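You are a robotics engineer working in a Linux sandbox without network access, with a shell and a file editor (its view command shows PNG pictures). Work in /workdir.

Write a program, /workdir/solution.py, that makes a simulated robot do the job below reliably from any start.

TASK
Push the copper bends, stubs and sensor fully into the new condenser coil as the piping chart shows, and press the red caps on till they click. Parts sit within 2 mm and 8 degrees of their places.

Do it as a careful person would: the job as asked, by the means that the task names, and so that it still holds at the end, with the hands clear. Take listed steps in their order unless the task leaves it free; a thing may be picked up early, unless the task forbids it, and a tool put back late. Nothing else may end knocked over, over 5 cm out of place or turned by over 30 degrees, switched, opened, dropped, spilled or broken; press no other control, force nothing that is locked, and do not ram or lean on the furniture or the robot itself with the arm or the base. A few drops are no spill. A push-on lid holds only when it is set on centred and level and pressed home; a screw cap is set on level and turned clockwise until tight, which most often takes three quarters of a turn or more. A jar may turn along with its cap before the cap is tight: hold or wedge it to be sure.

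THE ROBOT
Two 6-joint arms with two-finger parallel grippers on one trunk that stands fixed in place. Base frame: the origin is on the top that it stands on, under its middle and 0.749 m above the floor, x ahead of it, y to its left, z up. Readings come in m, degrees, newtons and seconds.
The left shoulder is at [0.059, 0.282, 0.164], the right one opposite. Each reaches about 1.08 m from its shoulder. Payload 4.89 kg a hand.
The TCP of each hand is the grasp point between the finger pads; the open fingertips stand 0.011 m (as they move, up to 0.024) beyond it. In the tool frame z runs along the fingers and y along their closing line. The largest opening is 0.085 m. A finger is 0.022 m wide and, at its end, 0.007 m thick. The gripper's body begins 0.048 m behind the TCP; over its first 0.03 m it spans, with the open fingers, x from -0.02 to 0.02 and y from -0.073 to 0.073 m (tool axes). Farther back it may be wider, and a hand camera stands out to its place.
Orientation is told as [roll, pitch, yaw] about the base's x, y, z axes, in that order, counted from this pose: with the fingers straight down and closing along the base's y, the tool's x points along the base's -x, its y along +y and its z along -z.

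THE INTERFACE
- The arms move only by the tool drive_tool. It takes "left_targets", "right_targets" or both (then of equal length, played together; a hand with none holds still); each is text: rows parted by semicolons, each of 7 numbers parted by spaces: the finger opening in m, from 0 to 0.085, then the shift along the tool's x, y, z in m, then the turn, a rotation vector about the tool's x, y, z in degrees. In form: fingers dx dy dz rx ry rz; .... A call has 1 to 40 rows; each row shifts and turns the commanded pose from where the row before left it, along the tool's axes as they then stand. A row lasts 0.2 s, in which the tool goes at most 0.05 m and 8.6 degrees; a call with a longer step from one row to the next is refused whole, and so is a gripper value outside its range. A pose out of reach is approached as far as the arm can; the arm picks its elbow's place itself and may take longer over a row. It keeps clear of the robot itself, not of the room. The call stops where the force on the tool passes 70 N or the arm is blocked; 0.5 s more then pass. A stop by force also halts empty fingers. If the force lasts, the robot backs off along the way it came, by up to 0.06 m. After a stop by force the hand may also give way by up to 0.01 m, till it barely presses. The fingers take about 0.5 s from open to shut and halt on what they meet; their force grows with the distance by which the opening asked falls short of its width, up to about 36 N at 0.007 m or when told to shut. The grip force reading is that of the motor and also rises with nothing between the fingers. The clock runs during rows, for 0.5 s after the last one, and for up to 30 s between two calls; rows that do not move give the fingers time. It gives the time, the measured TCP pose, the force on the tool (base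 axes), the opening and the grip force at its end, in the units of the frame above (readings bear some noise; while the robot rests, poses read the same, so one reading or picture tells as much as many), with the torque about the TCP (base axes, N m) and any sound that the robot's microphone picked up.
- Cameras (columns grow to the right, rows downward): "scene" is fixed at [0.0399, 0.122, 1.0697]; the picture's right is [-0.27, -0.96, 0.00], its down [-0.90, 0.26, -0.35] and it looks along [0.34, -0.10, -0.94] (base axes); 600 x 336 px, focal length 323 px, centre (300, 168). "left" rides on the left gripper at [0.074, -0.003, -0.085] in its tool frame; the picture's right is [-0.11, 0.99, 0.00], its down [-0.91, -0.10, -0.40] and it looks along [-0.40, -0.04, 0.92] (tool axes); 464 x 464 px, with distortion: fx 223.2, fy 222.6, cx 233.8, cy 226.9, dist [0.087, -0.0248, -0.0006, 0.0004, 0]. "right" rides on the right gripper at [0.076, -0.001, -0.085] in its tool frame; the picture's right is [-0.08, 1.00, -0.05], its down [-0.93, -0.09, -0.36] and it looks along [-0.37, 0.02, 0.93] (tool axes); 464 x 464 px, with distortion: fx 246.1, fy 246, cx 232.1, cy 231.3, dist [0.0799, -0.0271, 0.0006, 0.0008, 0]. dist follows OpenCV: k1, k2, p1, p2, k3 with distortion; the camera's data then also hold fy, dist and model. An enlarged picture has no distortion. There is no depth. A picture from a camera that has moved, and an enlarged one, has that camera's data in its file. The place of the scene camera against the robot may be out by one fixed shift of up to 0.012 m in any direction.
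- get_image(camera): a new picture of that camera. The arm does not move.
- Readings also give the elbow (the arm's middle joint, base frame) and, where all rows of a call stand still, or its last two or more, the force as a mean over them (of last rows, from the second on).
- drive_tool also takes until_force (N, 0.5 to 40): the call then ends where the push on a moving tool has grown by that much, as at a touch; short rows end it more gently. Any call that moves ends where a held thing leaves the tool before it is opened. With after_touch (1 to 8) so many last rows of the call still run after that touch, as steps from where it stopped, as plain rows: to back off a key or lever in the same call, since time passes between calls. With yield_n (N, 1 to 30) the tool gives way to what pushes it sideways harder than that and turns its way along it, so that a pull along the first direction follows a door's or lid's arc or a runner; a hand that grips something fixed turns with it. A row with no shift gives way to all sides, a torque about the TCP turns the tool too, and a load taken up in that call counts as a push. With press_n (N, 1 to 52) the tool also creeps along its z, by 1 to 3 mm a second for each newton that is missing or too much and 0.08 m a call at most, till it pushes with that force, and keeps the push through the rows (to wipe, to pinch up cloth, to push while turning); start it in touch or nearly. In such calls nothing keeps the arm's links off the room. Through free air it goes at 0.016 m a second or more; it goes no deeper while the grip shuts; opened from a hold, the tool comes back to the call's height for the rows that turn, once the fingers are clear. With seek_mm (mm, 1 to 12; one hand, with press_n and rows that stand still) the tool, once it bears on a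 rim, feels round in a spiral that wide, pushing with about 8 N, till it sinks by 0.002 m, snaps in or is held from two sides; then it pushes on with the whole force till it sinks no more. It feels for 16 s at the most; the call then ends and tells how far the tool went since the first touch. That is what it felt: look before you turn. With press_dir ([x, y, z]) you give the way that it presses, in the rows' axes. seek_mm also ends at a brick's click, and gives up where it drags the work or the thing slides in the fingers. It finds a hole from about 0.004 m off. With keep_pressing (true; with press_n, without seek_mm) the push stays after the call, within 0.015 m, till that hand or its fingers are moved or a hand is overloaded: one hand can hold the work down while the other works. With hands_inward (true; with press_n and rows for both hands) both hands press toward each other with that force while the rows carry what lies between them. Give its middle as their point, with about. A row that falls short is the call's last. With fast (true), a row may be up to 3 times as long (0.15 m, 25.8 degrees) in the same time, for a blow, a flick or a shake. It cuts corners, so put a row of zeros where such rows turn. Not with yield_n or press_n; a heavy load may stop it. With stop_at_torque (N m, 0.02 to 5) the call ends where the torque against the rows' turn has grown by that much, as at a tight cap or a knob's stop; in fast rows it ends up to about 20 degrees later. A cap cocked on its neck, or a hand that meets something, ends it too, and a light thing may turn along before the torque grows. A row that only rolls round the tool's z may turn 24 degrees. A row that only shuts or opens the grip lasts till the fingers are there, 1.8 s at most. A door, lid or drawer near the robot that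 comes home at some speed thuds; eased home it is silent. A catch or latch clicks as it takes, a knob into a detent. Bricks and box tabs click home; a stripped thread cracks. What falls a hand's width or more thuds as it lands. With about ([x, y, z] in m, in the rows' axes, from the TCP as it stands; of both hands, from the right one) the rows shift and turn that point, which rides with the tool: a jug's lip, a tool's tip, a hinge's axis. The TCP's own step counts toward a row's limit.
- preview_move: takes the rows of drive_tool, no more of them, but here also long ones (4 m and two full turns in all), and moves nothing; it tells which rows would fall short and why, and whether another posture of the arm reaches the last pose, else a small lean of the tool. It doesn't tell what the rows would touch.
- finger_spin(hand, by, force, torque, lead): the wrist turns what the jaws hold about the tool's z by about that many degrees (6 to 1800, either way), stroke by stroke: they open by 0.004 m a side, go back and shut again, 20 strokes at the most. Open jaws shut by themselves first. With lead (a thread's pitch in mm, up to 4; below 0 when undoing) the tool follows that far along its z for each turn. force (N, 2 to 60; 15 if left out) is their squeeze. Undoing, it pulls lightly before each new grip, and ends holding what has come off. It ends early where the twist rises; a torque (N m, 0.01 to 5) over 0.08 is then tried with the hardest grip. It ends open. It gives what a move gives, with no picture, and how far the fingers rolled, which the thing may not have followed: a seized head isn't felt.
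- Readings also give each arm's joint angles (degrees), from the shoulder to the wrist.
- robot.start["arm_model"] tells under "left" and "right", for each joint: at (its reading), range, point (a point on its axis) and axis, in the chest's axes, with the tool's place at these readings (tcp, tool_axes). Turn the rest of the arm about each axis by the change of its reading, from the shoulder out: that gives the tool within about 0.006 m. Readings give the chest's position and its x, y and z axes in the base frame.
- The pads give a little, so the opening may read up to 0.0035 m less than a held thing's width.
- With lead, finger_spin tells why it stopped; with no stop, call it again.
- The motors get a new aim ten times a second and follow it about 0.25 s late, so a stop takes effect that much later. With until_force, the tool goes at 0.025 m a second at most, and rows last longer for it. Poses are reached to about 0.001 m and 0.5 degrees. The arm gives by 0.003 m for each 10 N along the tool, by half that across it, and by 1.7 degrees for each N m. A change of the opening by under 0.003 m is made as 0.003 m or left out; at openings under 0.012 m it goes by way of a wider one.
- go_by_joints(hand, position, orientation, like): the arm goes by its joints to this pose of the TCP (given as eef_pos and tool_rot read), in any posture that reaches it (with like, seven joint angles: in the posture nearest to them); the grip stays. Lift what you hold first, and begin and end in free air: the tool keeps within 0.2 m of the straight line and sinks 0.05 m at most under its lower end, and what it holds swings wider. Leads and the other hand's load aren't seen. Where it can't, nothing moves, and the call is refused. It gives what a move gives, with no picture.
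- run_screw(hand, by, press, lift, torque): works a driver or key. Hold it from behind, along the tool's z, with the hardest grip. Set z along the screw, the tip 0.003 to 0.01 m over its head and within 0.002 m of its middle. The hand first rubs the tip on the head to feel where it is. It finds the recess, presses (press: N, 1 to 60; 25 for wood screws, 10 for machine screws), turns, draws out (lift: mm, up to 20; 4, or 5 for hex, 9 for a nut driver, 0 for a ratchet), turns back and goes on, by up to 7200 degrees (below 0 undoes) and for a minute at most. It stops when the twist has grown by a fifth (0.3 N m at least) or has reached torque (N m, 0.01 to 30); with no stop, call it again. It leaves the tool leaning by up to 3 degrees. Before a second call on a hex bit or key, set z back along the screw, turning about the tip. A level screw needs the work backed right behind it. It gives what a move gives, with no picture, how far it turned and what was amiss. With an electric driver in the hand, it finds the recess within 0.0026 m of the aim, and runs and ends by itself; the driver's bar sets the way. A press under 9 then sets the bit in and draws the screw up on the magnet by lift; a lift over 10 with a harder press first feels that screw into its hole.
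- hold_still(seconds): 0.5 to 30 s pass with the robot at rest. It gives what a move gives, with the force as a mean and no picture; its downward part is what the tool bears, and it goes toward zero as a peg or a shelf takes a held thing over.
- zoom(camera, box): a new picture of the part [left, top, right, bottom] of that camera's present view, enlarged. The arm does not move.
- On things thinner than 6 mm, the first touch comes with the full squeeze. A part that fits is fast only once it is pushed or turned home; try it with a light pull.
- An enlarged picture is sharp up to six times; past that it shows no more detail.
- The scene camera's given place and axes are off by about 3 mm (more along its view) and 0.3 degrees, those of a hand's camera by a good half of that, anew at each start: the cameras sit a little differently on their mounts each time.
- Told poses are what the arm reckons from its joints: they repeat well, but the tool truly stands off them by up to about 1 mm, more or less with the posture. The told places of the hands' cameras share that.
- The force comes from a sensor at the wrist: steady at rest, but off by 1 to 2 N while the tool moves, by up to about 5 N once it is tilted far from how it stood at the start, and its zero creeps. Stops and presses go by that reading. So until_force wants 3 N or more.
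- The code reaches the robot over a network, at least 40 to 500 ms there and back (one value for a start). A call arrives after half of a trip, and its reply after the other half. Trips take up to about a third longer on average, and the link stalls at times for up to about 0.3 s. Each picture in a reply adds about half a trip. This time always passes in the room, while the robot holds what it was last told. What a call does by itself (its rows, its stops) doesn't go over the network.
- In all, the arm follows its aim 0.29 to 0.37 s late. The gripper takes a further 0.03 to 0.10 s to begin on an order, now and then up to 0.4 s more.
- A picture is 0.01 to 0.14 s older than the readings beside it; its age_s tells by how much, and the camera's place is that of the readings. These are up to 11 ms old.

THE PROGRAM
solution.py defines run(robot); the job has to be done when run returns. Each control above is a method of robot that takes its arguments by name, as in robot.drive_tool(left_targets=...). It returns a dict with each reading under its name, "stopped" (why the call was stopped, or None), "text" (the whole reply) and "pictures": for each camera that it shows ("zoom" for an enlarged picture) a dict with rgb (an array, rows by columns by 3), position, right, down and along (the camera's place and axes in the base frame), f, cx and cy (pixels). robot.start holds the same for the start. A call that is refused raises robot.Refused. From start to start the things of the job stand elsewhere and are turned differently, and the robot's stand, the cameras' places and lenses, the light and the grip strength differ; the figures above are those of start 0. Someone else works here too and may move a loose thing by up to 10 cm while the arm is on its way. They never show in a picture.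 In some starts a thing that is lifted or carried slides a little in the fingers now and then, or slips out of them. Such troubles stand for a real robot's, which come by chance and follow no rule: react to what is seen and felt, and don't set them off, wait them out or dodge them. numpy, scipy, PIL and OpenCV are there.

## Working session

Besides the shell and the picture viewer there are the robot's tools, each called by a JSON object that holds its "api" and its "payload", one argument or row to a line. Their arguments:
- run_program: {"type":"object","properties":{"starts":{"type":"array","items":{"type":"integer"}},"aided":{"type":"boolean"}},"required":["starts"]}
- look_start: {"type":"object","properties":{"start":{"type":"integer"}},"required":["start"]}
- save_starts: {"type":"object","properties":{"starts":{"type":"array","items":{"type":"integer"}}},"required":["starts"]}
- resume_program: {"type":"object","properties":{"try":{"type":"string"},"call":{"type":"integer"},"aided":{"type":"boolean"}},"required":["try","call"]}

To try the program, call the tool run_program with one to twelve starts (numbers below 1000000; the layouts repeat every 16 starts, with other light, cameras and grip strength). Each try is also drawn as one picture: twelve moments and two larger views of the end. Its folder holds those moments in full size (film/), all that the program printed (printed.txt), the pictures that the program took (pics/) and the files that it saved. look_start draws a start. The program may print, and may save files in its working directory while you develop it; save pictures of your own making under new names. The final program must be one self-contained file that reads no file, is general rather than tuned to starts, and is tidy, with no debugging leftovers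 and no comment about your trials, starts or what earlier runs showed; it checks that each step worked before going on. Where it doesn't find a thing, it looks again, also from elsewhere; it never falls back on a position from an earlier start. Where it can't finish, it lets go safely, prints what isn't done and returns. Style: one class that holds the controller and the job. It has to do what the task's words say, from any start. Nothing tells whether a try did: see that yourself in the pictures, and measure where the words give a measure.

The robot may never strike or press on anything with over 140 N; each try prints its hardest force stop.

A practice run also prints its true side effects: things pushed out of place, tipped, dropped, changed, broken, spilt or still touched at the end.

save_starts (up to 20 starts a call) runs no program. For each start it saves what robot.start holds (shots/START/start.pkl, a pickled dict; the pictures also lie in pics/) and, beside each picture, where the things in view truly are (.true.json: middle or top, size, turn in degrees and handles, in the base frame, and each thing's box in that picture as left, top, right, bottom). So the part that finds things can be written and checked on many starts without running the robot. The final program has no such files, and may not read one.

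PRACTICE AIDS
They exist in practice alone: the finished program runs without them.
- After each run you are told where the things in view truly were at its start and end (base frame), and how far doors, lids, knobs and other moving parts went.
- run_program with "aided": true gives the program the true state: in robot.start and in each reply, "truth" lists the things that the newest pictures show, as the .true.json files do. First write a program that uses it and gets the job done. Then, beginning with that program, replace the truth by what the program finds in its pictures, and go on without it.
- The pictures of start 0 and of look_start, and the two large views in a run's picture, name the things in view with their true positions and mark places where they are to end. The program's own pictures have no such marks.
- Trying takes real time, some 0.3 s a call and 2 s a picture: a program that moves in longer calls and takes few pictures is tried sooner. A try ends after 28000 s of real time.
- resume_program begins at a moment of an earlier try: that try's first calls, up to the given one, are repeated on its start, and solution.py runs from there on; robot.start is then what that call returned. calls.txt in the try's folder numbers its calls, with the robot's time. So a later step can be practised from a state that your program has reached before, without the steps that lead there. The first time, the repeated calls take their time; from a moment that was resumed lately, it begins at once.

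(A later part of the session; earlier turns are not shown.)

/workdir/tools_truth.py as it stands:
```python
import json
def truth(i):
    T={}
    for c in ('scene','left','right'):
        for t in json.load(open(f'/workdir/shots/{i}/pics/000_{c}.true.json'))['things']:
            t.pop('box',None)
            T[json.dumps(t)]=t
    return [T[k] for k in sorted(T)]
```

View /workdir/pics/all_b.png

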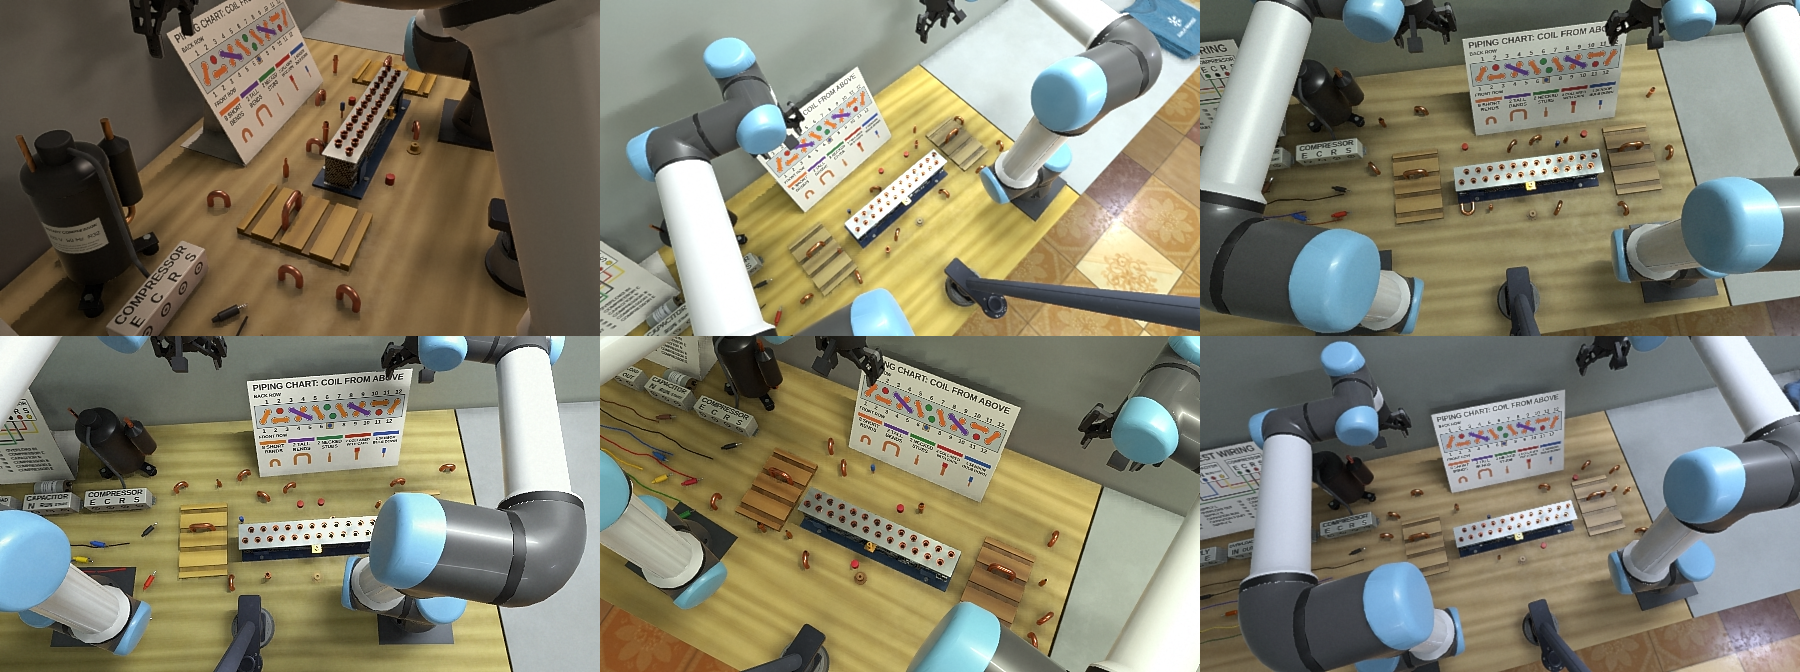

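```bash
cd /workdir; mkdir -p dev; cat > dev/base.py <<'E'
import pickle, time
import numpy as np, cv2
from scipy.spatial.transform import Rotation as Rot
DOWN = np.diag([-1.0, 1.0, -1.0])
def rpy(r, p, y):
    return Rot.from_euler('xyz', [r, p, y], degrees=True).as_matrix() @ DOWN
class B:
    def __init__(s, robot):
        s.r = robot; s.last = robot.start; s.n = 0
        s.open = {h: 0.085 for h in ('left', 'right')}
    def pose(s, h):
        return np.array(s.last[h + '_eef_pos']), rpy(*s.last[h + '_tool_rot'])
    def rows(s, h, p, R, g, step=0.045, turn=8.0):
        p0, R0 = s.pose(h)
        p = np.array(p, float)
        rv = Rot.from_matrix(R0.T @ R).as_rotvec()
        n = int(max(1, np.ceil(np.linalg.norm(p - p0) / step), np.ceil(np.degrees(np.linalg.norm(rv)) / turn)))
        out = []
        for i in range(n):
            Ri = R0 @ Rot.from_rotvec(rv * i / n).as_matrix()
            out.append([g, *(Ri.T @ (p - p0) / n), *np.degrees(rv / n)])
        return out
    def drive(s, h, rows, **kw):
        for i in range(0, len(rows), 40):
            t = '; '.join(' '.join('%.6f' % v for v in r) for r in rows[i:i + 40])
            s.last = s.r.drive_tool(**{h + '_targets': t}, **kw)
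            if s.last['stopped']: print('STOP', s.last['stopped']); break
        return s.last
    def move(s, h, p, R=None, g=None, step=0.045, still=0, **kw):
        if R is None: R = s.pose(h)[1]
        if g is not None: s.open[h] = g
        return s.drive(h, s.rows(h, p, R, s.open[h], step) + [[s.open[h], 0, 0, 0, 0, 0, 0]] * still, **kw)
    def grip(s, h, g):
        s.open[h] = g
        return s.drive(h, [[g, 0, 0, 0, 0, 0, 0]] * 2)
    def save(s, rep, name):
        pickle.dump(dict(rep, state={k: v for k, v in s.last.items() if k != 'pictures'}), open('%03d_%s.pkl' % (s.n, name), 'wb')); s.n += 1
        return rep
    def pic(s, cam, name='p'):
        return s.save(s.r.get_image(camera=cam), name)
    def zoom(s, cam, box, name='z'):
        return s.save(s.r.zoom(camera=cam, box=[int(v) for v in box]), name)
E
cat > dev/e1.py <<'E'
def run(robot):
    b = B(robot)
    print(robot.start.get('truth'))
    print([a for a in dir(robot) if not a.startswith('_')])
    r = b.zoom('scene', [225, 45, 375, 165]); print(r['text']); print({k: (v if k != 'rgb' else v.shape) for k, v in r['pictures']['zoom'].items()}); print(r.keys())
    r = b.move('right', [0.36, -0.30, 0.30], rpy(0, 0, 0)); print(r['text']); print(r.keys(), r['pictures'].keys())
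    r = b.move('right', [0.36, -0.05, 0.25], rpy(0, 0, 0)); print(r['text'])
    r = b.pic('right'); print(r['text']); print(r.keys()); print(r.get('truth'))
    r = b.zoom('right', [0, 0, 464, 464]); print({k: (v if k != 'rgb' else v.shape) for k, v in r['pictures']['zoom'].items()})
    r = b.zoom('right', [150, 80, 310, 240]); print({k: (v if k != 'rgb' else v.shape) for k, v in r['pictures']['zoom'].items()}); print(r.get('truth'))
    r = b.zoom('right', [50, 100, 420, 220]); print({k: (v if k != 'rgb' else v.shape) for k, v in r['pictures']['zoom'].items()})
    r = b.move('right', [0.36, -0.05, 0.28], rpy(0, -30, 0)); print(r['text'])
    b.pic('right')
    b.zoom('right', [60, 60, 400, 400])
    r = b.move('right', [0.26, -0.03, 0.15], rpy(0, -30, 0)); print(r['text'])
    b.pic('right')
    b.zoom('right', [120, 120, 340, 340])
E
cat dev/base.py dev/e1.py > solution.py
```

```text
(no output)
```

{"api": "run_program", "payload": {
  "starts": [0],
  "aided": true
}}

```text
start 0: the program ran to its end; ended at 9 s after 13 calls; force stops 0; side effects: none; picture: runs/003_start0/film.png
truly, at the start (base frame, m): short return bend middle [0.48, 0.374, 0.01], turned -121.0 degrees; short return bend middle [0.541, 0.283, 0.01], turned 82.0 degrees; short return bend middle [0.413, 0.41, 0.01], turned 75.0 degrees; short return bend middle [0.439, -0.16, 0.01], turned -117.0 degrees; short return bend middle [0.436, -0.428, 0.01], turned -75.0 degrees; short return bend middle [0.197, -0.427, 0.01], turned 73.0 degrees; short return bend middle [0.482, -0.335, 0.01], turned 116.0 degrees; tall crossover bend middle [0.374, 0.302, 0.026], turned -93.0 degrees; collared gas stub middle [0.444, 0.158, 0.017], turned -113.0 degrees; tall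 crossover bend middle [0.353, -0.319, 0.026], turned -92.0 degrees; collared gas stub middle [0.343, -0.43, 0.017], turned -91.0 degrees; blue coil sensor middle [0.379, 0.061, 0.012], turned 63.0 degrees; red dust cap middle [0.239, -0.09, 0.0], turned -61.0 degrees; red dust cap middle [0.446, -0.279, 0.0], turned 8.0 degrees; piping chart middle [0.584, -0.048, 0.122], turned -93.0 degrees; black test plug middle [0.39, 0.512, -0.002], turned 100.0 degrees
truly, at the end (base frame, m): short return bend middle [0.48, 0.374, 0.01], turned -121.0 degrees; short return bend middle [0.541, 0.283, 0.01], turned 82.0 degrees; short return bend middle [0.413, 0.41, 0.01], turned 75.0 degrees; short return bend middle [0.439, -0.16, 0.01], turned -117.0 degrees; short return bend middle [0.436, -0.428, 0.01], turned -75.0 degrees; short return bend middle [0.482, -0.335, 0.01], turned 116.0 degrees; tall crossover bend middle [0.374, 0.302, 0.026], turned -93.0 degrees; necked liquid stub middle [0.24, 0.064, 0.014], turned -95.0 degrees; collared gas stub middle [0.444, 0.158, 0.017], turned -113.0 degrees; tall crossover bend middle [0.353, -0.319, 0.026], turned -92.0 degrees; collared gas stub middle [0.343, -0.43, 0.017], turned -91.0 degrees; blue coil sensor middle [0.379, 0.061, 0.012], turned 63.0 degrees; red dust cap middle [0.239, -0.09, 0.0], turned -61.0 degrees; red dust cap middle [0.446, -0.279, 0.0], turned 8.0 degrees; piping chart middle [0.584, -0.048, 0.122], turned -93.0 degrees; black test plug middle [0.39, 0.512, -0.002], turned 100.0 degrees
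: [-0.001, 0.053]}, {'name': 'collared gas stub', 'centre': [0.343, -0.43, 0.017], 'size': [0.017, 0.017, 0.05], 'yaw': -91.0, 'tilt': 0, 'foot_top_z': [-0.009, 0.042]}, {'name': 'blue coil sensor', 'centre': [0.379, 0.061, 0.012], 'size': [0.012, 0.012, 0.042], 'yaw': 63.0, 'tilt': 0, 'foot_top_z': [-0.009, 0.033]}, {'name': 'red dust cap', 'centre': [0.239, -0.09, 0.0], 'size': [0.018, 0.018, 0.017], 'yaw': -61.0, 'tilt': 0, 'foot_top_z': [-0.009, 0.009]}, {'name': 'red dust cap', 'centre': [0.446, -0.279, 0.0], 'size': [0.018, 0.018, 0.017], 'yaw': 8.0, 'tilt': 0, 'foot_top_z': [-0.009, 0.009]}, {'name': 'piping chart', 'centre': [0.584, -0.048, 0.122], 'size': [0.414, 0.168, 0.262], 'yaw': -93.0, 'tilt': 0, 'foot_top_z': [-0.009, 0.253]}]
{'position': array([ 0.2847, -0.0506,  0.3346]), 'right': array([0.077 , 0.9957, 0.0512]), 'down': array([ 0.9274, -0.0905,  0.3629]), 'along': array([ 0.366 ,  0.0195, -0.9304]), 'f': 319.3, 'cx': 228.8, 'cy': 289.7, 'age_s': 0.106, 'rgb': (464, 464, 3)}
t: 6.8
left_eef_pos: [0.5944, 0.2838, 0.2865]
left_tool_rot: [0.0, -0.1, 0.0]
left_wrist_force: [0.1, -0.1, -0.1]
left_torque: [0.02, 0.02, -0.01]
left_opening: 0.0853
left_grip_force: 0.0
left_joint angles: [0.2, 6.3, 0.0, 92.1, 98.5, 90.0, 0.2]
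left_elbow: [0.107, 0.413, 0.5859]
right_eef_pos: [0.3605, -0.0503, 0.2808]
right_tool_rot: [0.2, -30.0, 0.0]
right_wrist_force: [-1.9, -0.3, 0.0]
right_torque: [0.05, -0.19, -0.01]
right_opening: 0.0853
right_grip_force: 0.0
right_joint angles: [45.0, -10.1, 0.0, 119.5, 131.7, 110.5, 40.8]
right_elbow: [0.0021, -0.4679, 0.582]
right joints allow a turn about the tool's z of: [130.0, -210.0]
chest position: [0.0001, 0.0001, 0.1639]
chest axes: [[1.0, 0.0, 0.0], [0.0, 1.0, 0.0], [0.0, 0.0, 1.0]]
t: 8.8
left_eef_pos: [0.5944, 0.2838, 0.2865]
left_tool_rot: [0.0, -0.1, 0.0]
left_wrist_force: [-0.2, -0.3, -0.2]
left_torque: [0.04, -0.02, -0.01]
left_opening: 0.0853
left_grip_force: 0.0
left_joint angles: [0.2, 6.3, 0.0, 92.1, 98.6, 90.0, 0.2]
left_elbow: [0.107, 0.413, 0.5859]
right_eef_pos: [0.26, -0.0298, 0.1498]
right_tool_rot: [0.2, -30.1, 0.0]
right_wrist_force: [-1.5, 0.1, 0.6]
right_torque: [0.0, -0.08, -0.03]
right_opening: 0.0853
right_grip_force: 0.0
right_joint angles: [58.9, -2.2, 0.0, 133.4, 148.1, 115.3, 55.0]
right_elbow: [0.0461, -0.4299, 0.589]
right joints allow a turn about the tool's z of: [120.0, -230.0]
chest position: [0.0001, 0.0001, 0.1639]
chest axes: [[1.0, 0.0, 0.0], [0.0, 1.0, 0.0], [0.0, 0.0, 1.0]]
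```

```bash
cd /workdir; ls -R runs/003_start0; cat runs/003_start0/calls.txt | cut -c1-200; cut -c1-420 runs/003_start0/printed.txt | grep -v '^left\|^chest\|elbow' | head -70
```

```text
runs/003_start0:
000_z.pkl
001_p.pkl
002_z.pkl
003_z.pkl
004_z.pkl
005_p.pkl
006_z.pkl
007_p.pkl
008_z.pkl
calls.txt
film
film.png
pics
printed.txt
solution.py

runs/003_start0/film:
00_0s.png
01_0s.png
02_0s.png
03_5s.png
04_5s.png
05_5s.png
06_5s.png
07_5s.png
08_5s.png
09_9s.png
10_9s.png
11_9s.png

runs/003_start0/pics:
000_left.json
000_left.png
000_right.json
000_right.png
000_scene.json
000_scene.png
001_zoom.json
001_zoom.png
004_right.json
004_right.png
005_zoom.json
005_zoom.png
006_zoom.json
006_zoom.png
007_zoom.json
007_zoom.png
010_right.json
010_right.png
011_zoom.json
011_zoom.png
013_right.json
013_right.png
014_zoom.json
014_zoom.png
1 0.1 s zoom
2 2.4 s drive_tool
3 4.4 s drive_tool
4 4.5 s get_image
5 4.7 s zoom
6 4.9 s zoom
7 5.1 s zoom
8 6.8 s drive_tool
9 6.9 s get_image
10 7.1 s zoom
11 8.8 s drive_tool
12 8.9 s get_image
13 9.1 s zoom
[{'name': 'short return bend', 'centre': [0.48, 0.374, 0.01], 'size': [0.046, 0.012, 0.038], 'yaw': -121.0, 'tilt': 0, 'foot_top_z': [-0.009, 0.029]}, {'name': 'short return bend', 'centre': [0.541, 0.283, 0.01], 'size': [0.046, 0.012, 0.038], 'yaw': 82.0, 'tilt': 0, 'foot_top_z': [-0.009, 0.029]}, {'name': 'short return bend', 'centre': [0.413, 0.41, 0.01], 'size': [0.046, 0.012, 0.038], 'yaw': 75.0, 'tilt': 0, 'foo
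['Refused', 'start']
2.80 times; it has an f, cx and cy of its own
{'position': array([0.0399, 0.122 , 1.0697]), 'right': array([-0.2728, -0.9621,  0.    ]), 'down': array([-0.9013,  0.2556, -0.3498]), 'along': array([ 0.3366, -0.0954, -0.9368]), 'f': 903.4, 'cx': 300.0, 'cy': 344.4, 'age_s': 0.115, 'rgb': (336, 600, 3)}
dict_keys(['stopped', 'text', '2.80 times; it has an f, cx and cy of its own', 'truth', 'pictures'])
t: 2.4
right_eef_pos: [0.36, -0.3004, 0.3002]
right_tool_rot: [0.0, -0.2, 0.0]
right_wrist_force: [-0.3, 0.2, -0.7]
right_torque: [-0.02, -0.04, -0.01]
right_opening: 0.0853
right_grip_force: 0.0
right_joint angles: [-2.8, -28.0, 0.0, 117.6, 89.9, 90.0, -2.8]
right joints allow a turn about the tool's z of: [170.0, -170.0]
t: 4.4
right_eef_pos: [0.3597, -0.0498, 0.2491]
right_tool_rot: [-0.2, 0.0, 0.0]
right_wrist_force: [-0.5, -0.5, 0.0]
right_torque: [0.09, -0.07, 0.0]
right_opening: 0.0853
right_grip_force: 0.1
right_joint angles: [34.8, -2.9, 0.0, 107.3, 104.2, 90.2, 34.7]
right joints allow a turn about the tool's z of: [140.0, -210.0]
taken
dict_keys(['stopped', 'text', 'taken', 'truth', 'pictures'])
[{'name': 'short return bend', 'centre': [0.48, 0.374, 0.01], 'size': [0.046, 0.012, 0.038], 'yaw': -121.0, 'tilt': 0, 'foot_top_z': [-0.009, 0.029]}, {'name': 'short return bend', 'centre': [0.541, 0.283, 0.01], 'size': [0.046, 0.012, 0.038], 'yaw': 82.0, 'tilt': 0, 'foot_top_z': [-0.009, 0.029]}, {'name': 'short return bend', 'centre': [0.413, 0.41, 0.01], 'size': [0.046, 0.012, 0.038], 'yaw': 75.0, 'tilt': 0, 'foo
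{'position': array([ 0.2846, -0.0504,  0.3346]), 'right': array([0.077 , 0.9958, 0.0505]), 'down': array([ 0.9276, -0.0901,  0.3626]), 'along': array([ 0.3656,  0.019 , -0.9306]), 'f': 257.5, 'cx': 232.5, 'cy': 231.6, 'age_s': 0.131, 'rgb': (464, 464, 3)}
{'position': array([ 0.2847, -0.0506,  0.3345]), 'right': array([0.077 , 0.9957, 0.0511]), 'down': array([ 0.9274, -0.0904,  0.3628]), 'along': array([ 0.3659,  0.0194, -0.9305]), 'f': 719.4, 'cx': 238.1, 'cy': 435.2, 'age_s': 0.13, 'rgb': (464, 464, 3)}
[{'name': 'short return bend', 'centre': [0.48, 0.374, 0.01], 'size': [0.046, 0.012, 0.038], 'yaw': -121.0, 'tilt': 0, 'foot_top_z': [-0.009, 0.029]}, {'name': 'short return bend', 'centre': [0.541, 0.283, 0.01], 'size': [0.046, 0.012, 0.038], 'yaw': 82.0, 'tilt': 0, 'foot_top_z': [-0.009, 0.029]}, {'name': 'short return bend', 'centre': [0.413, 0.41, 0.01], 'size': [0.046, 0.012, 0.038], 'yaw': 75.0, 'tilt': 0, 'foo
{'position': array([ 0.2847, -0.0506,  0.3346]), 'right': array([0.077 , 0.9957, 0.0512]), 'down': array([ 0.9274, -0.0905,  0.3629]), 'along': array([ 0.366 ,  0.0195, -0.9304]), 'f': 319.3, 'cx': 228.8, 'cy': 289.7, 'age_s': 0.106, 'rgb': (464, 464, 3)}
t: 6.8
right_eef_pos: [0.3605, -0.0503, 0.2808]
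right_tool_rot: [0.2, -30.0, 0.0]
right_wrist_force: [-1.9, -0.3, 0.0]
right_torque: [0.05, -0.19, -0.01]
right_opening: 0.0853
right_grip_force: 0.0
right_joint angles: [45.0, -10.1, 0.0, 119.5, 131.7, 110.5, 40.8]
right joints allow a turn about the tool's z of: [130.0, -210.0]
t: 8.8
right_eef_pos: [0.26, -0.0298, 0.1498]
right_tool_rot: [0.2, -30.1, 0.0]
right_wrist_force: [-1.5, 0.1, 0.6]
right_torque: [0.0, -0.08, -0.03]
right_opening: 0.0853
right_grip_force: 0.0
right_joint angles: [58.9, -2.2, 0.0, 133.4, 148.1, 115.3, 55.0]
right joints allow a turn about the tool's z of: [120.0, -230.0]
```

```bash
cd /workdir; cat > mont.py <<'E'
import sys, cv2, numpy as np
def mont(out, ims, cols, scale=1.0, labels=None):
    ims=[cv2.resize(i,None,fx=scale,fy=scale,interpolation=cv2.INTER_CUBIC if scale>1 else cv2.INTER_AREA) for i in ims]
    h=max(i.shape[0] for i in ims); w=max(i.shape[1] for i in ims)
    rows=(len(ims)+cols-1)//cols
    M=np.zeros((rows*h,cols*w,3),np.uint8)
    for k,i in enumerate(ims):
        if i.ndim==2: i=np.dstack([i]*3)
        M[k//cols*h:k//cols*h+i.shape[0],k%cols*w:k%cols*w+i.shape[1]]=i
        if labels: cv2.putText(M,labels[k],(k%cols*w+3,k//cols*h+14),0,0.45,(0,255,255),1)
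    cv2.imwrite(out,M)
if __name__=='__main__':
    fs=sys.argv[4:]
    mont(sys.argv[1],[cv2.imread(f) for f in fs],int(sys.argv[2]),float(sys.argv[3]),[f.replace('runs/','').replace('/pics','')[-32:-4] for f in fs])
E
P=runs/003_start0/pics; python3 mont.py pics/m.png 3 1.3 $P/001_zoom.png $P/004_right.png $P/006_zoom.png $P/011_zoom.png $P/013_right.png $P/014_zoom.png
```

```text
(no output)
```

View /workdir/pics/m.png

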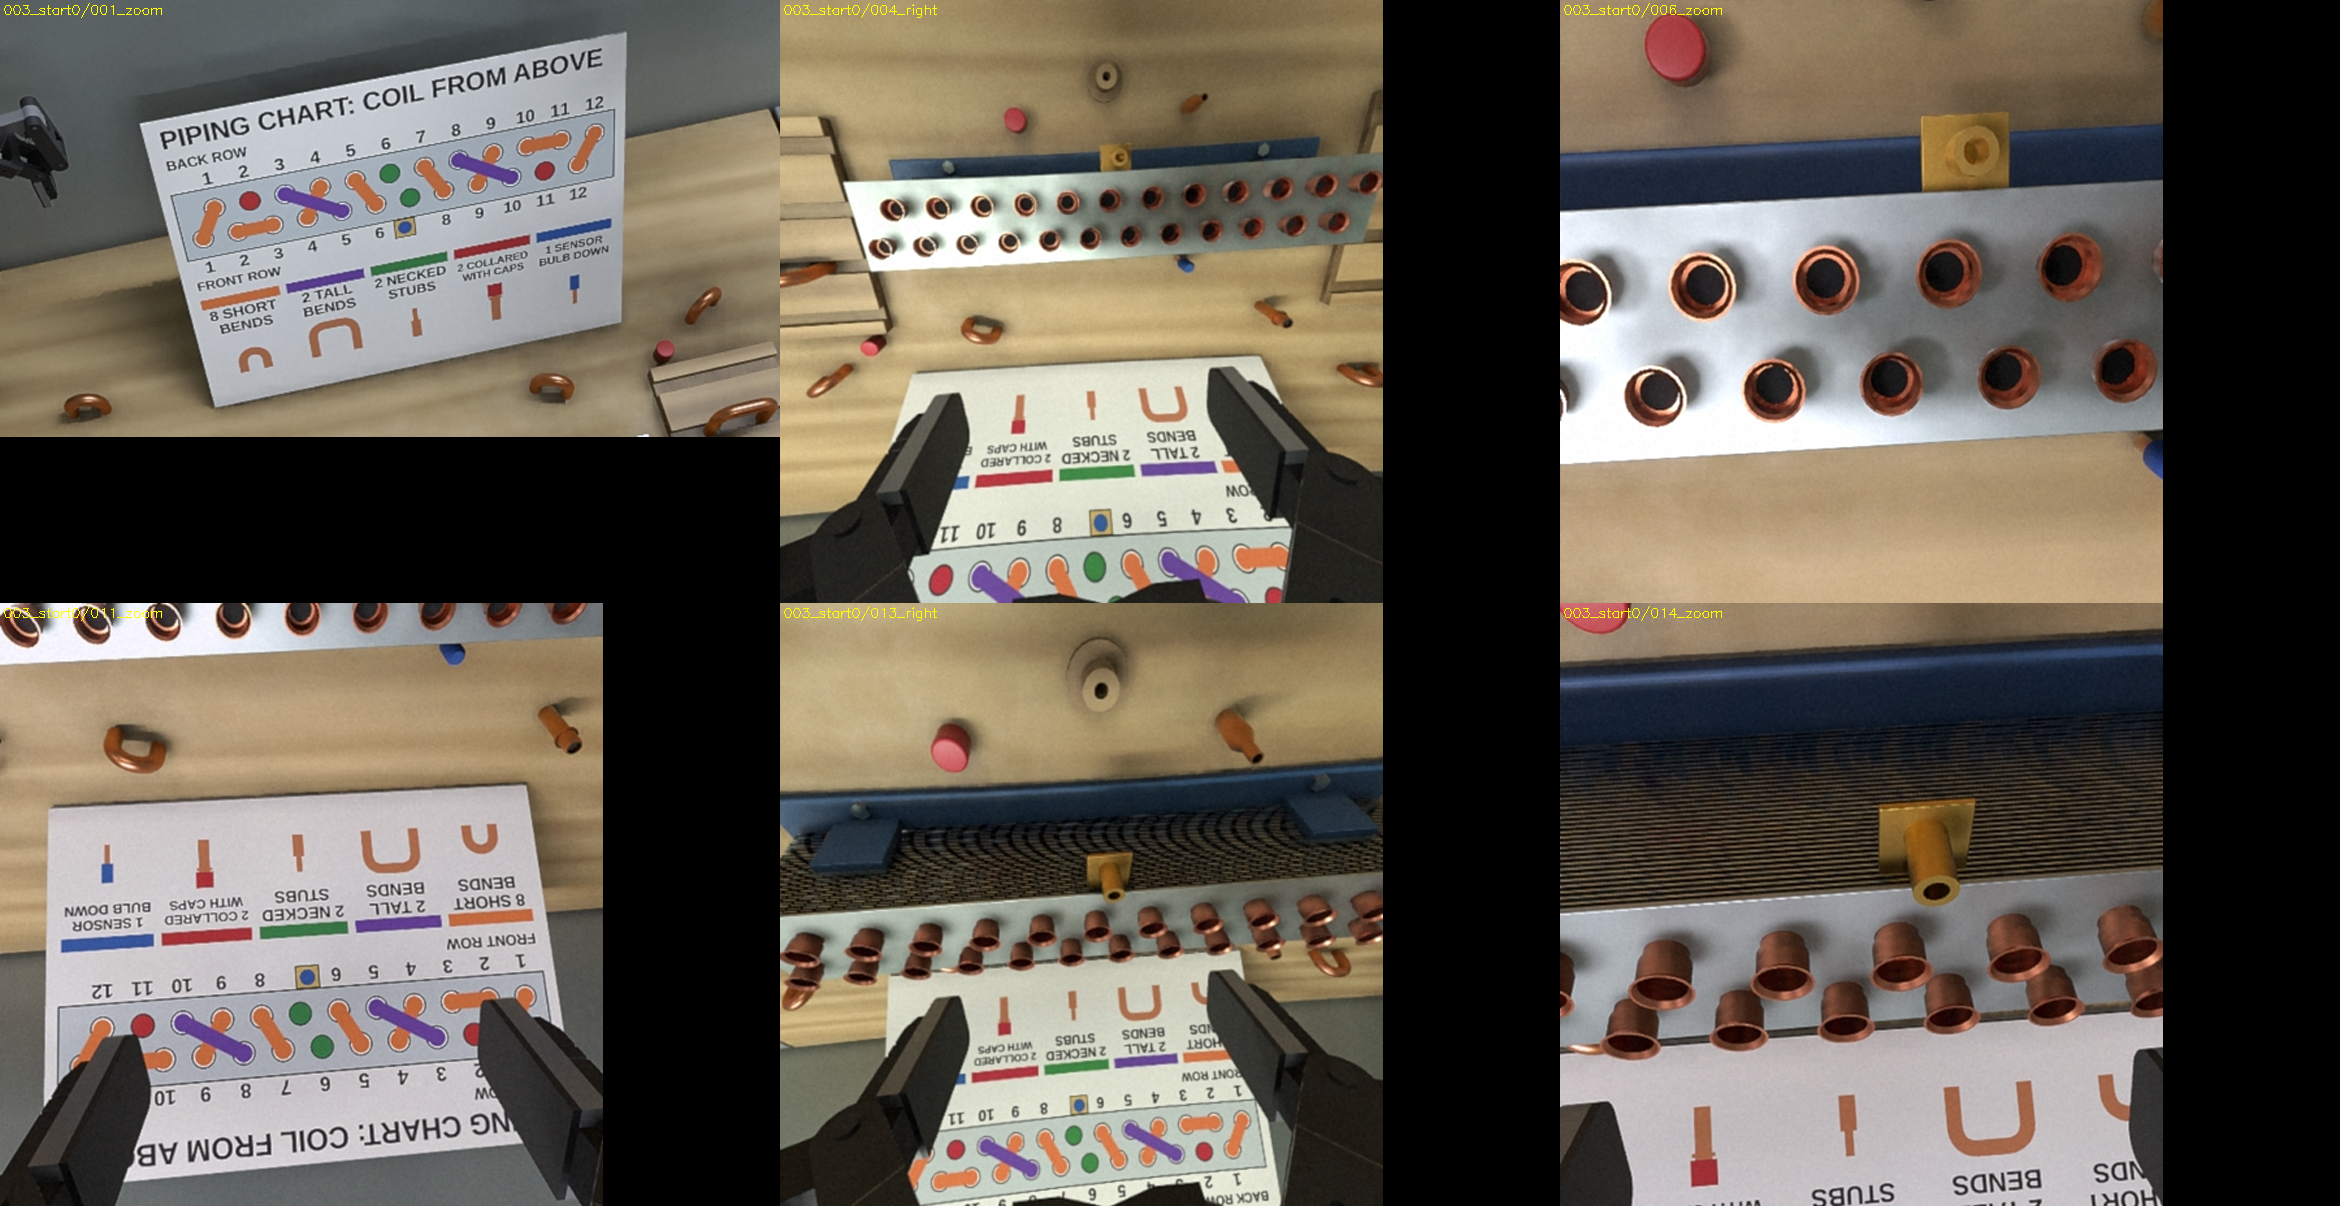

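{"api": "save_starts", "payload": {
  "starts": [16,17,18,19,20,21,22,23,24,25,26,27,28,29,30,31,32,33,34,35]
}}

```text
shots/16: start.pkl, pics/000_scene.true.json, pics/000_right.true.json, pics/000_left.true.json
shots/17: start.pkl, pics/000_scene.true.json, pics/000_right.true.json, pics/000_left.true.json
shots/18: start.pkl, pics/000_scene.true.json, pics/000_right.true.json, pics/000_left.true.json
shots/19: start.pkl, pics/000_scene.true.json, pics/000_right.true.json, pics/000_left.true.json
shots/20: start.pkl, pics/000_scene.true.json, pics/000_right.true.json, pics/000_left.true.json
shots/21: start.pkl, pics/000_scene.true.json, pics/000_right.true.json, pics/000_left.true.json
shots/22: start.pkl, pics/000_scene.true.json, pics/000_right.true.json, pics/000_left.true.json
shots/23: start.pkl, pics/000_scene.true.json, pics/000_right.true.json, pics/000_left.true.json
shots/24: start.pkl, pics/000_scene.true.json, pics/000_right.true.json, pics/000_left.true.json
shots/25: start.pkl, pics/000_scene.true.json, pics/000_right.true.json, pics/000_left.true.json
shots/26: start.pkl, pics/000_scene.true.json, pics/000_right.true.json, pics/000_left.true.json
shots/27: start.pkl, pics/000_scene.true.json, pics/000_right.true.json, pics/000_left.true.json
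shots/28: start.pkl, pics/000_scene.true.json, pics/000_right.true.json, pics/000_left.true.json
shots/29: start.pkl, pics/000_scene.true.json, pics/000_right.true.json, pics/000_left.true.json
shots/30: start.pkl, pics/000_scene.true.json, pics/000_right.true.json, pics/000_left.true.json
shots/31: start.pkl, pics/000_scene.true.json, pics/000_right.true.json, pics/000_left.true.json
shots/32: start.pkl, pics/000_scene.true.json, pics/000_right.true.json, pics/000_left.true.json
shots/33: start.pkl, pics/000_scene.true.json, pics/000_right.true.json, pics/000_left.true.json
shots/34: start.pkl, pics/000_scene.true.json, pics/000_right.true.json, pics/000_left.true.json
shots/35: start.pkl, pics/000_scene.true.json, pics/000_right.true.json, pics/000_left.true.json
```

{"api": "save_starts", "payload": {
  "starts": [36,37,38,39,40,41,42,43,44,45,46,47,48,49,50,51,52,53,54,55]
}}

```text
shots/36: start.pkl, pics/000_scene.true.json, pics/000_right.true.json, pics/000_left.true.json
shots/37: start.pkl, pics/000_scene.true.json, pics/000_right.true.json, pics/000_left.true.json
shots/38: start.pkl, pics/000_scene.true.json, pics/000_right.true.json, pics/000_left.true.json
shots/39: start.pkl, pics/000_scene.true.json, pics/000_right.true.json, pics/000_left.true.json
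shots/40: start.pkl, pics/000_scene.true.json, pics/000_right.true.json, pics/000_left.true.json
shots/41: start.pkl, pics/000_scene.true.json, pics/000_right.true.json, pics/000_left.true.json
shots/42: start.pkl, pics/000_scene.true.json, pics/000_right.true.json, pics/000_left.true.json
shots/43: start.pkl, pics/000_scene.true.json, pics/000_right.true.json, pics/000_left.true.json
shots/44: start.pkl, pics/000_scene.true.json, pics/000_right.true.json, pics/000_left.true.json
shots/45: start.pkl, pics/000_scene.true.json, pics/000_right.true.json, pics/000_left.true.json
shots/46: start.pkl, pics/000_scene.true.json, pics/000_right.true.json, pics/000_left.true.json
shots/47: start.pkl, pics/000_scene.true.json, pics/000_right.true.json, pics/000_left.true.json
shots/48: start.pkl, pics/000_scene.true.json, pics/000_right.true.json, pics/000_left.true.json
shots/49: start.pkl, pics/000_scene.true.json, pics/000_right.true.json, pics/000_left.true.json
shots/50: start.pkl, pics/000_scene.true.json, pics/000_right.true.json, pics/000_left.true.json
shots/51: start.pkl, pics/000_scene.true.json, pics/000_right.true.json, pics/000_left.true.json
shots/52: start.pkl, pics/000_scene.true.json, pics/000_right.true.json, pics/000_left.true.json
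shots/53: start.pkl, pics/000_scene.true.json, pics/000_right.true.json, pics/000_left.true.json
shots/54: start.pkl, pics/000_scene.true.json, pics/000_right.true.json, pics/000_left.true.json
shots/55: start.pkl, pics/000_scene.true.json, pics/000_right.true.json, pics/000_left.true.json
```

```bash
cd /workdir; python3 - <<'E'
from tools_truth import *
import numpy as np, cv2
im=np.full((800,1400,3),255,np.uint8)
col={'short':(0,120,255),'tall':(200,0,150),'necked':(0,160,0),'collared':(0,0,120),'red':(0,0,255),'blue':(255,0,0)}
for i in range(56):
    T=truth(i)
    P=[t for t in T if any(w in t['name'] for w in('bend','stub','dust cap','sensor'))]
    for t in P:
        if t['tilt']!=0 and i>15: print(i,t['name'],t['centre'],t['yaw'],t['tilt'],t['foot_top_z'])
        x,y,_=t['centre']; cv2.circle(im,(int(700-y*1000),int(780-x*1000)),4 if t['tilt']==0 else 8,col[t['name'].split()[0]],-1)
for y in(-.42,.42): cv2.circle(im,(int(700-y*1000),720),75,(0,0,0),1)
for x in range(8): cv2.line(im,(0,780-x*100),(1400,780-x*100),(200,200,200)); cv2.putText(im,str(x/10),(0,780-x*100),0,.5,(0,0,0))
for y in range(-6,7): cv2.line(im,(700-y*100,0),(700-y*100,800),(200,200,200)); cv2.putText(im,str(y/10),(700-y*100,15),0,.5,(0,0,0))
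cv2.imwrite('pics/m.png',im)
E
python3 mont.py pics/m2.png 3 1 shots/{0,16,32,4,20,36,14,30,46}/pics/000_scene.png; python3 -c "import matplotlib" ; pip list 2>/dev/null | head -40
```

```text
18 short return bend [0.412, 0.014, 0.019] -141.0 15 [-0.005, 0.043]
20 short return bend [0.217, 0.176, -0.001] 99.0 90 [-0.006, 0.005]
21 collared gas stub [0.276, 0.072, 0.033] 10.0 1 [0.007, 0.059]
21 short return bend [0.222, -0.145, 0.006] -69.0 90 [0.0, 0.012]
22 short return bend [0.392, 0.039, 0.016] 5.0 15 [-0.008, 0.04]
23 short return bend [0.409, -0.196, 0.004] -47.0 90 [-0.002, 0.009]
26 short return bend [0.385, -0.295, 0.001] 84.0 90 [-0.005, 0.007]
29 short return bend [0.247, 0.111, -0.002] 92.0 90 [-0.008, 0.004]
34 short return bend [0.412, 0.014, 0.019] -141.0 15 [-0.005, 0.043]
36 short return bend [0.217, 0.176, -0.001] 99.0 90 [-0.006, 0.005]
37 collared gas stub [0.276, 0.072, 0.033] 10.0 1 [0.007, 0.059]
37 short return bend [0.222, -0.145, 0.006] -69.0 90 [0.0, 0.012]
38 short return bend [0.392, 0.04, 0.016] 5.0 15 [-0.008, 0.04]
39 short return bend [0.409, -0.196, 0.004] -47.0 90 [-0.002, 0.009]
42 short return bend [0.384, -0.295, 0.001] 84.0 90 [-0.005, 0.007]
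45 short return bend [0.247, 0.111, -0.002] 92.0 90 [-0.008, 0.004]
50 short return bend [0.412, 0.014, 0.019] -141.0 15 [-0.005, 0.043]
52 short return bend [0.217, 0.176, -0.001] 99.0 90 [-0.006, 0.005]
53 short return bend [0.222, -0.145, 0.006] -69.0 90 [0.0, 0.012]
54 short return bend [0.392, 0.039, 0.016] 5.0 15 [-0.008, 0.04]
55 short return bend [0.409, -0.196, 0.004] -47.0 90 [-0.002, 0.009]Traceback (most recent call last):
  File "<string>", line 1, in <module>
    import matplotlib
ModuleNotFoundError: No module named 'matplotlib'
```

View /workdir/pics/m.png

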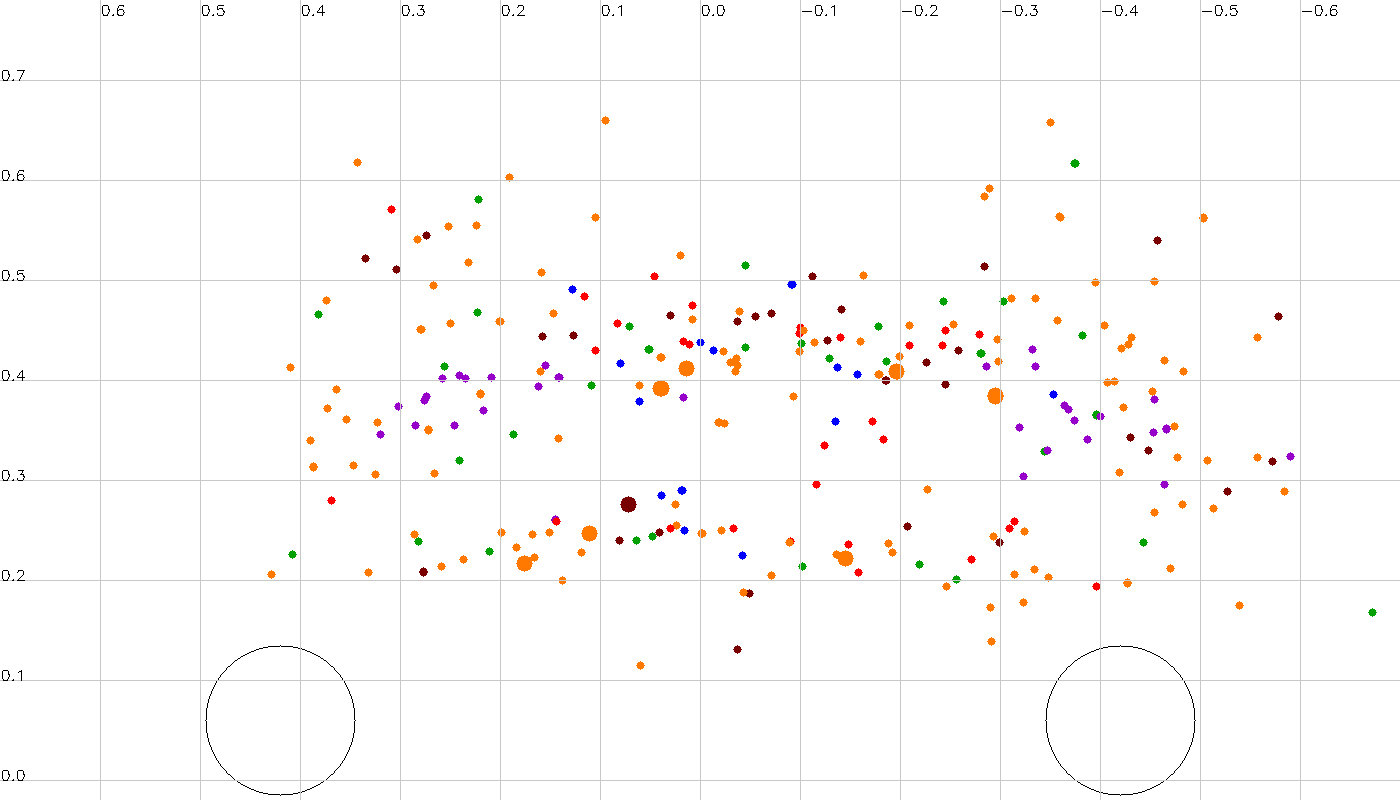

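View /workdir/pics/m2.png

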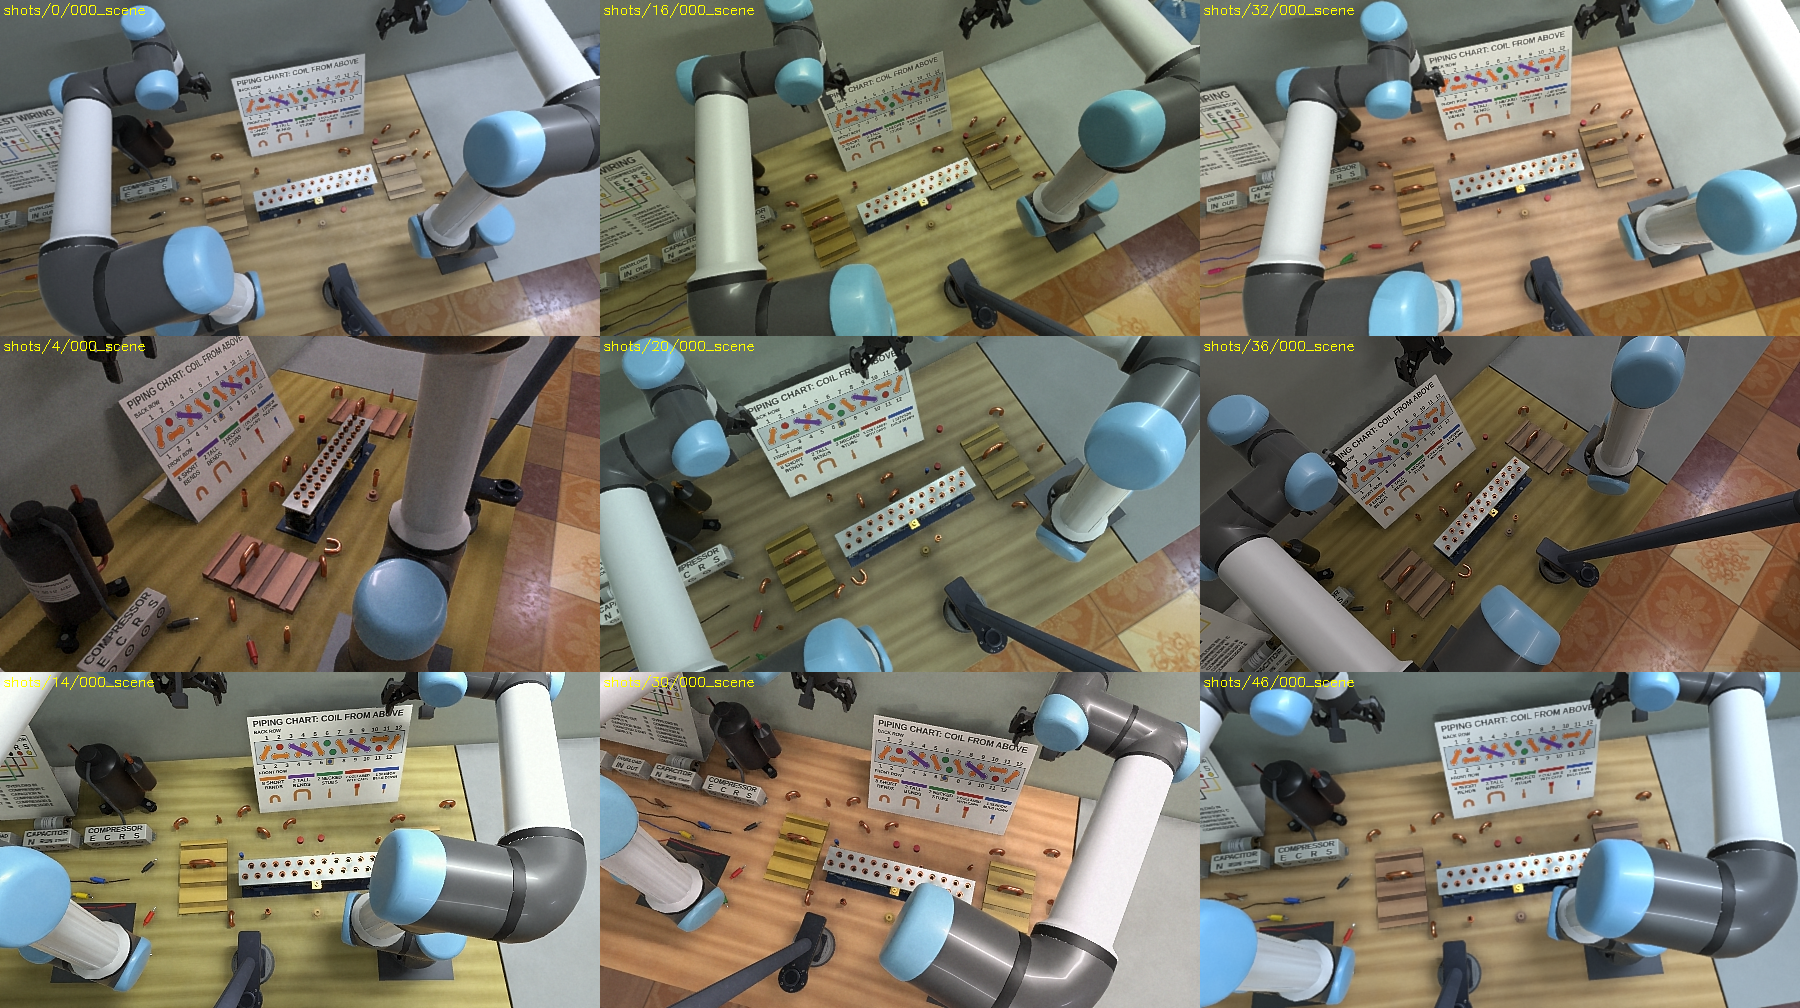

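```bash
cd /workdir; cat >> dev/base.py <<'E'
    def cam(s, h):
        c = s.r.start['pictures'][h]
        p0, R0 = np.array(s.r.start[h + '_eef_pos']), rpy(*s.r.start[h + '_tool_rot'])
        A = R0.T @ np.array([c['right'], c['down'], c['along']]).T
        return R0.T @ (c['position'] - p0), A, c
    def zoom_at(s, h, X, half, name='z'):
        t, A, c = s.cam(h); p, R = s.pose(h)
        q = (R @ A).T @ (np.array(X) - p - R @ t)
        x = q[:2] / q[2]; r2 = x @ x
        u = x * (1 + c['dist'][0] * r2 + c['dist'][1] * r2 * r2) * c['f'] + [c['cx'], c['cy']]
        w = min(max(half * c['f'] / q[2], 39), 231)
        u = np.clip(u, w, 464 - w)
        return s.zoom(h, [u[0] - w, u[1] - w, u[0] + w, u[1] + w], name)
    def aim(s, h, X, d, R):
        t, A, c = s.cam(h)
        return s.move(h, np.array(X) - d * (R @ A[:, 2]) - R @ t, R)
E
cat > dev/e2.py <<'E'
def run(robot):
    b = B(robot)
    S = np.array([0.36, -0.15, 0.28])
    b.move('right', [0.45, -0.35, 0.30], rpy(0, 0, 0))
    b.move('right', S)
    b.move('left', [0.40, 0.28, 0.30], rpy(0, 0, -90))
    b.aim('left', S + [0, 0, 0.06], 0.35, rpy(0, -66.5, -90))
    print(b.last['text'])
    b.pic('left')
    for g in (0.085, 0.055, 0.025, 0.0):
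        b.grip('right', g)
        b.zoom_at('left', S + [0, 0, 0.06], 0.10)
    b.move('right', S, rpy(0, 0, 90))
    b.pic('left')
    b.zoom_at('left', S + [0, 0, 0.06], 0.13)
    b.aim('left', S + [0, 0, -0.015], 0.25, rpy(0, -66.5, -90))
    for (x, y, top, yaw) in [(0.439, -0.16, 0.029, 63), (0.353, -0.319, 0.053, 88), (0.343, -0.43, 0.042, 90), (0.24, 0.064, 0.036, 0), (0.379, 0.061, 0.033, 0), (0.239, -0.09, 0.009, 0)]:
        R = rpy(0, 0, yaw)
        b.move('right', [x, -0.15, 0.15], R, 0.03)
        b.move('right', [x, y, 0.15], R, 0.03) if y < 0 else None
        if y > 0:
            lp, lR = b.pose('left'); b.move('left', lp + [0.1, 0.25, 0.05], lR)
            b.move('right', [x, y, 0.15], R, 0.03)
        b.zoom_at('right', [x, y, top - 0.02], 0.05)
        b.move('right', [x, y, top + 0.03], R, 0.03)
        r = b.move('right', [x, y, top + 0.01], R, 0.03, until_force=8)
        r = b.grip('right', 0.0); print(r['right_eef_pos'], r['right_opening'], r['right_grip_force'], r['right_wrist_force'])
        b.move('right', [x, y, 0.16], R)
        b.move('right', S, rpy(0, 0, 0))
        if y > 0: b.move('left', lp, lR)
        b.zoom_at('right', S - [0, 0, 0.03], 0.045)
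        b.zoom_at('left', S - [0, 0, 0.025], 0.045)
        b.move('right', S, rpy(0, 0, 90))
        b.zoom_at('left', S - [0, 0, 0.025], 0.045)
        if y > 0: b.move('left', lp + [0.1, 0.25, 0.05], lR)
        b.move('right', [x, y, 0.16], R)
        b.move('right', [x, y, top + 0.03], R)
        b.move('right', [x, y, top + 0.01], R, until_force=5)
        b.grip('right', 0.03)
        b.move('right', [x, y, 0.15], R)
        if y > 0:
            b.move('right', S, R); b.move('left', lp, lR)
E
cat dev/base.py dev/e2.py > solution.py
```

```text
(no output)
```

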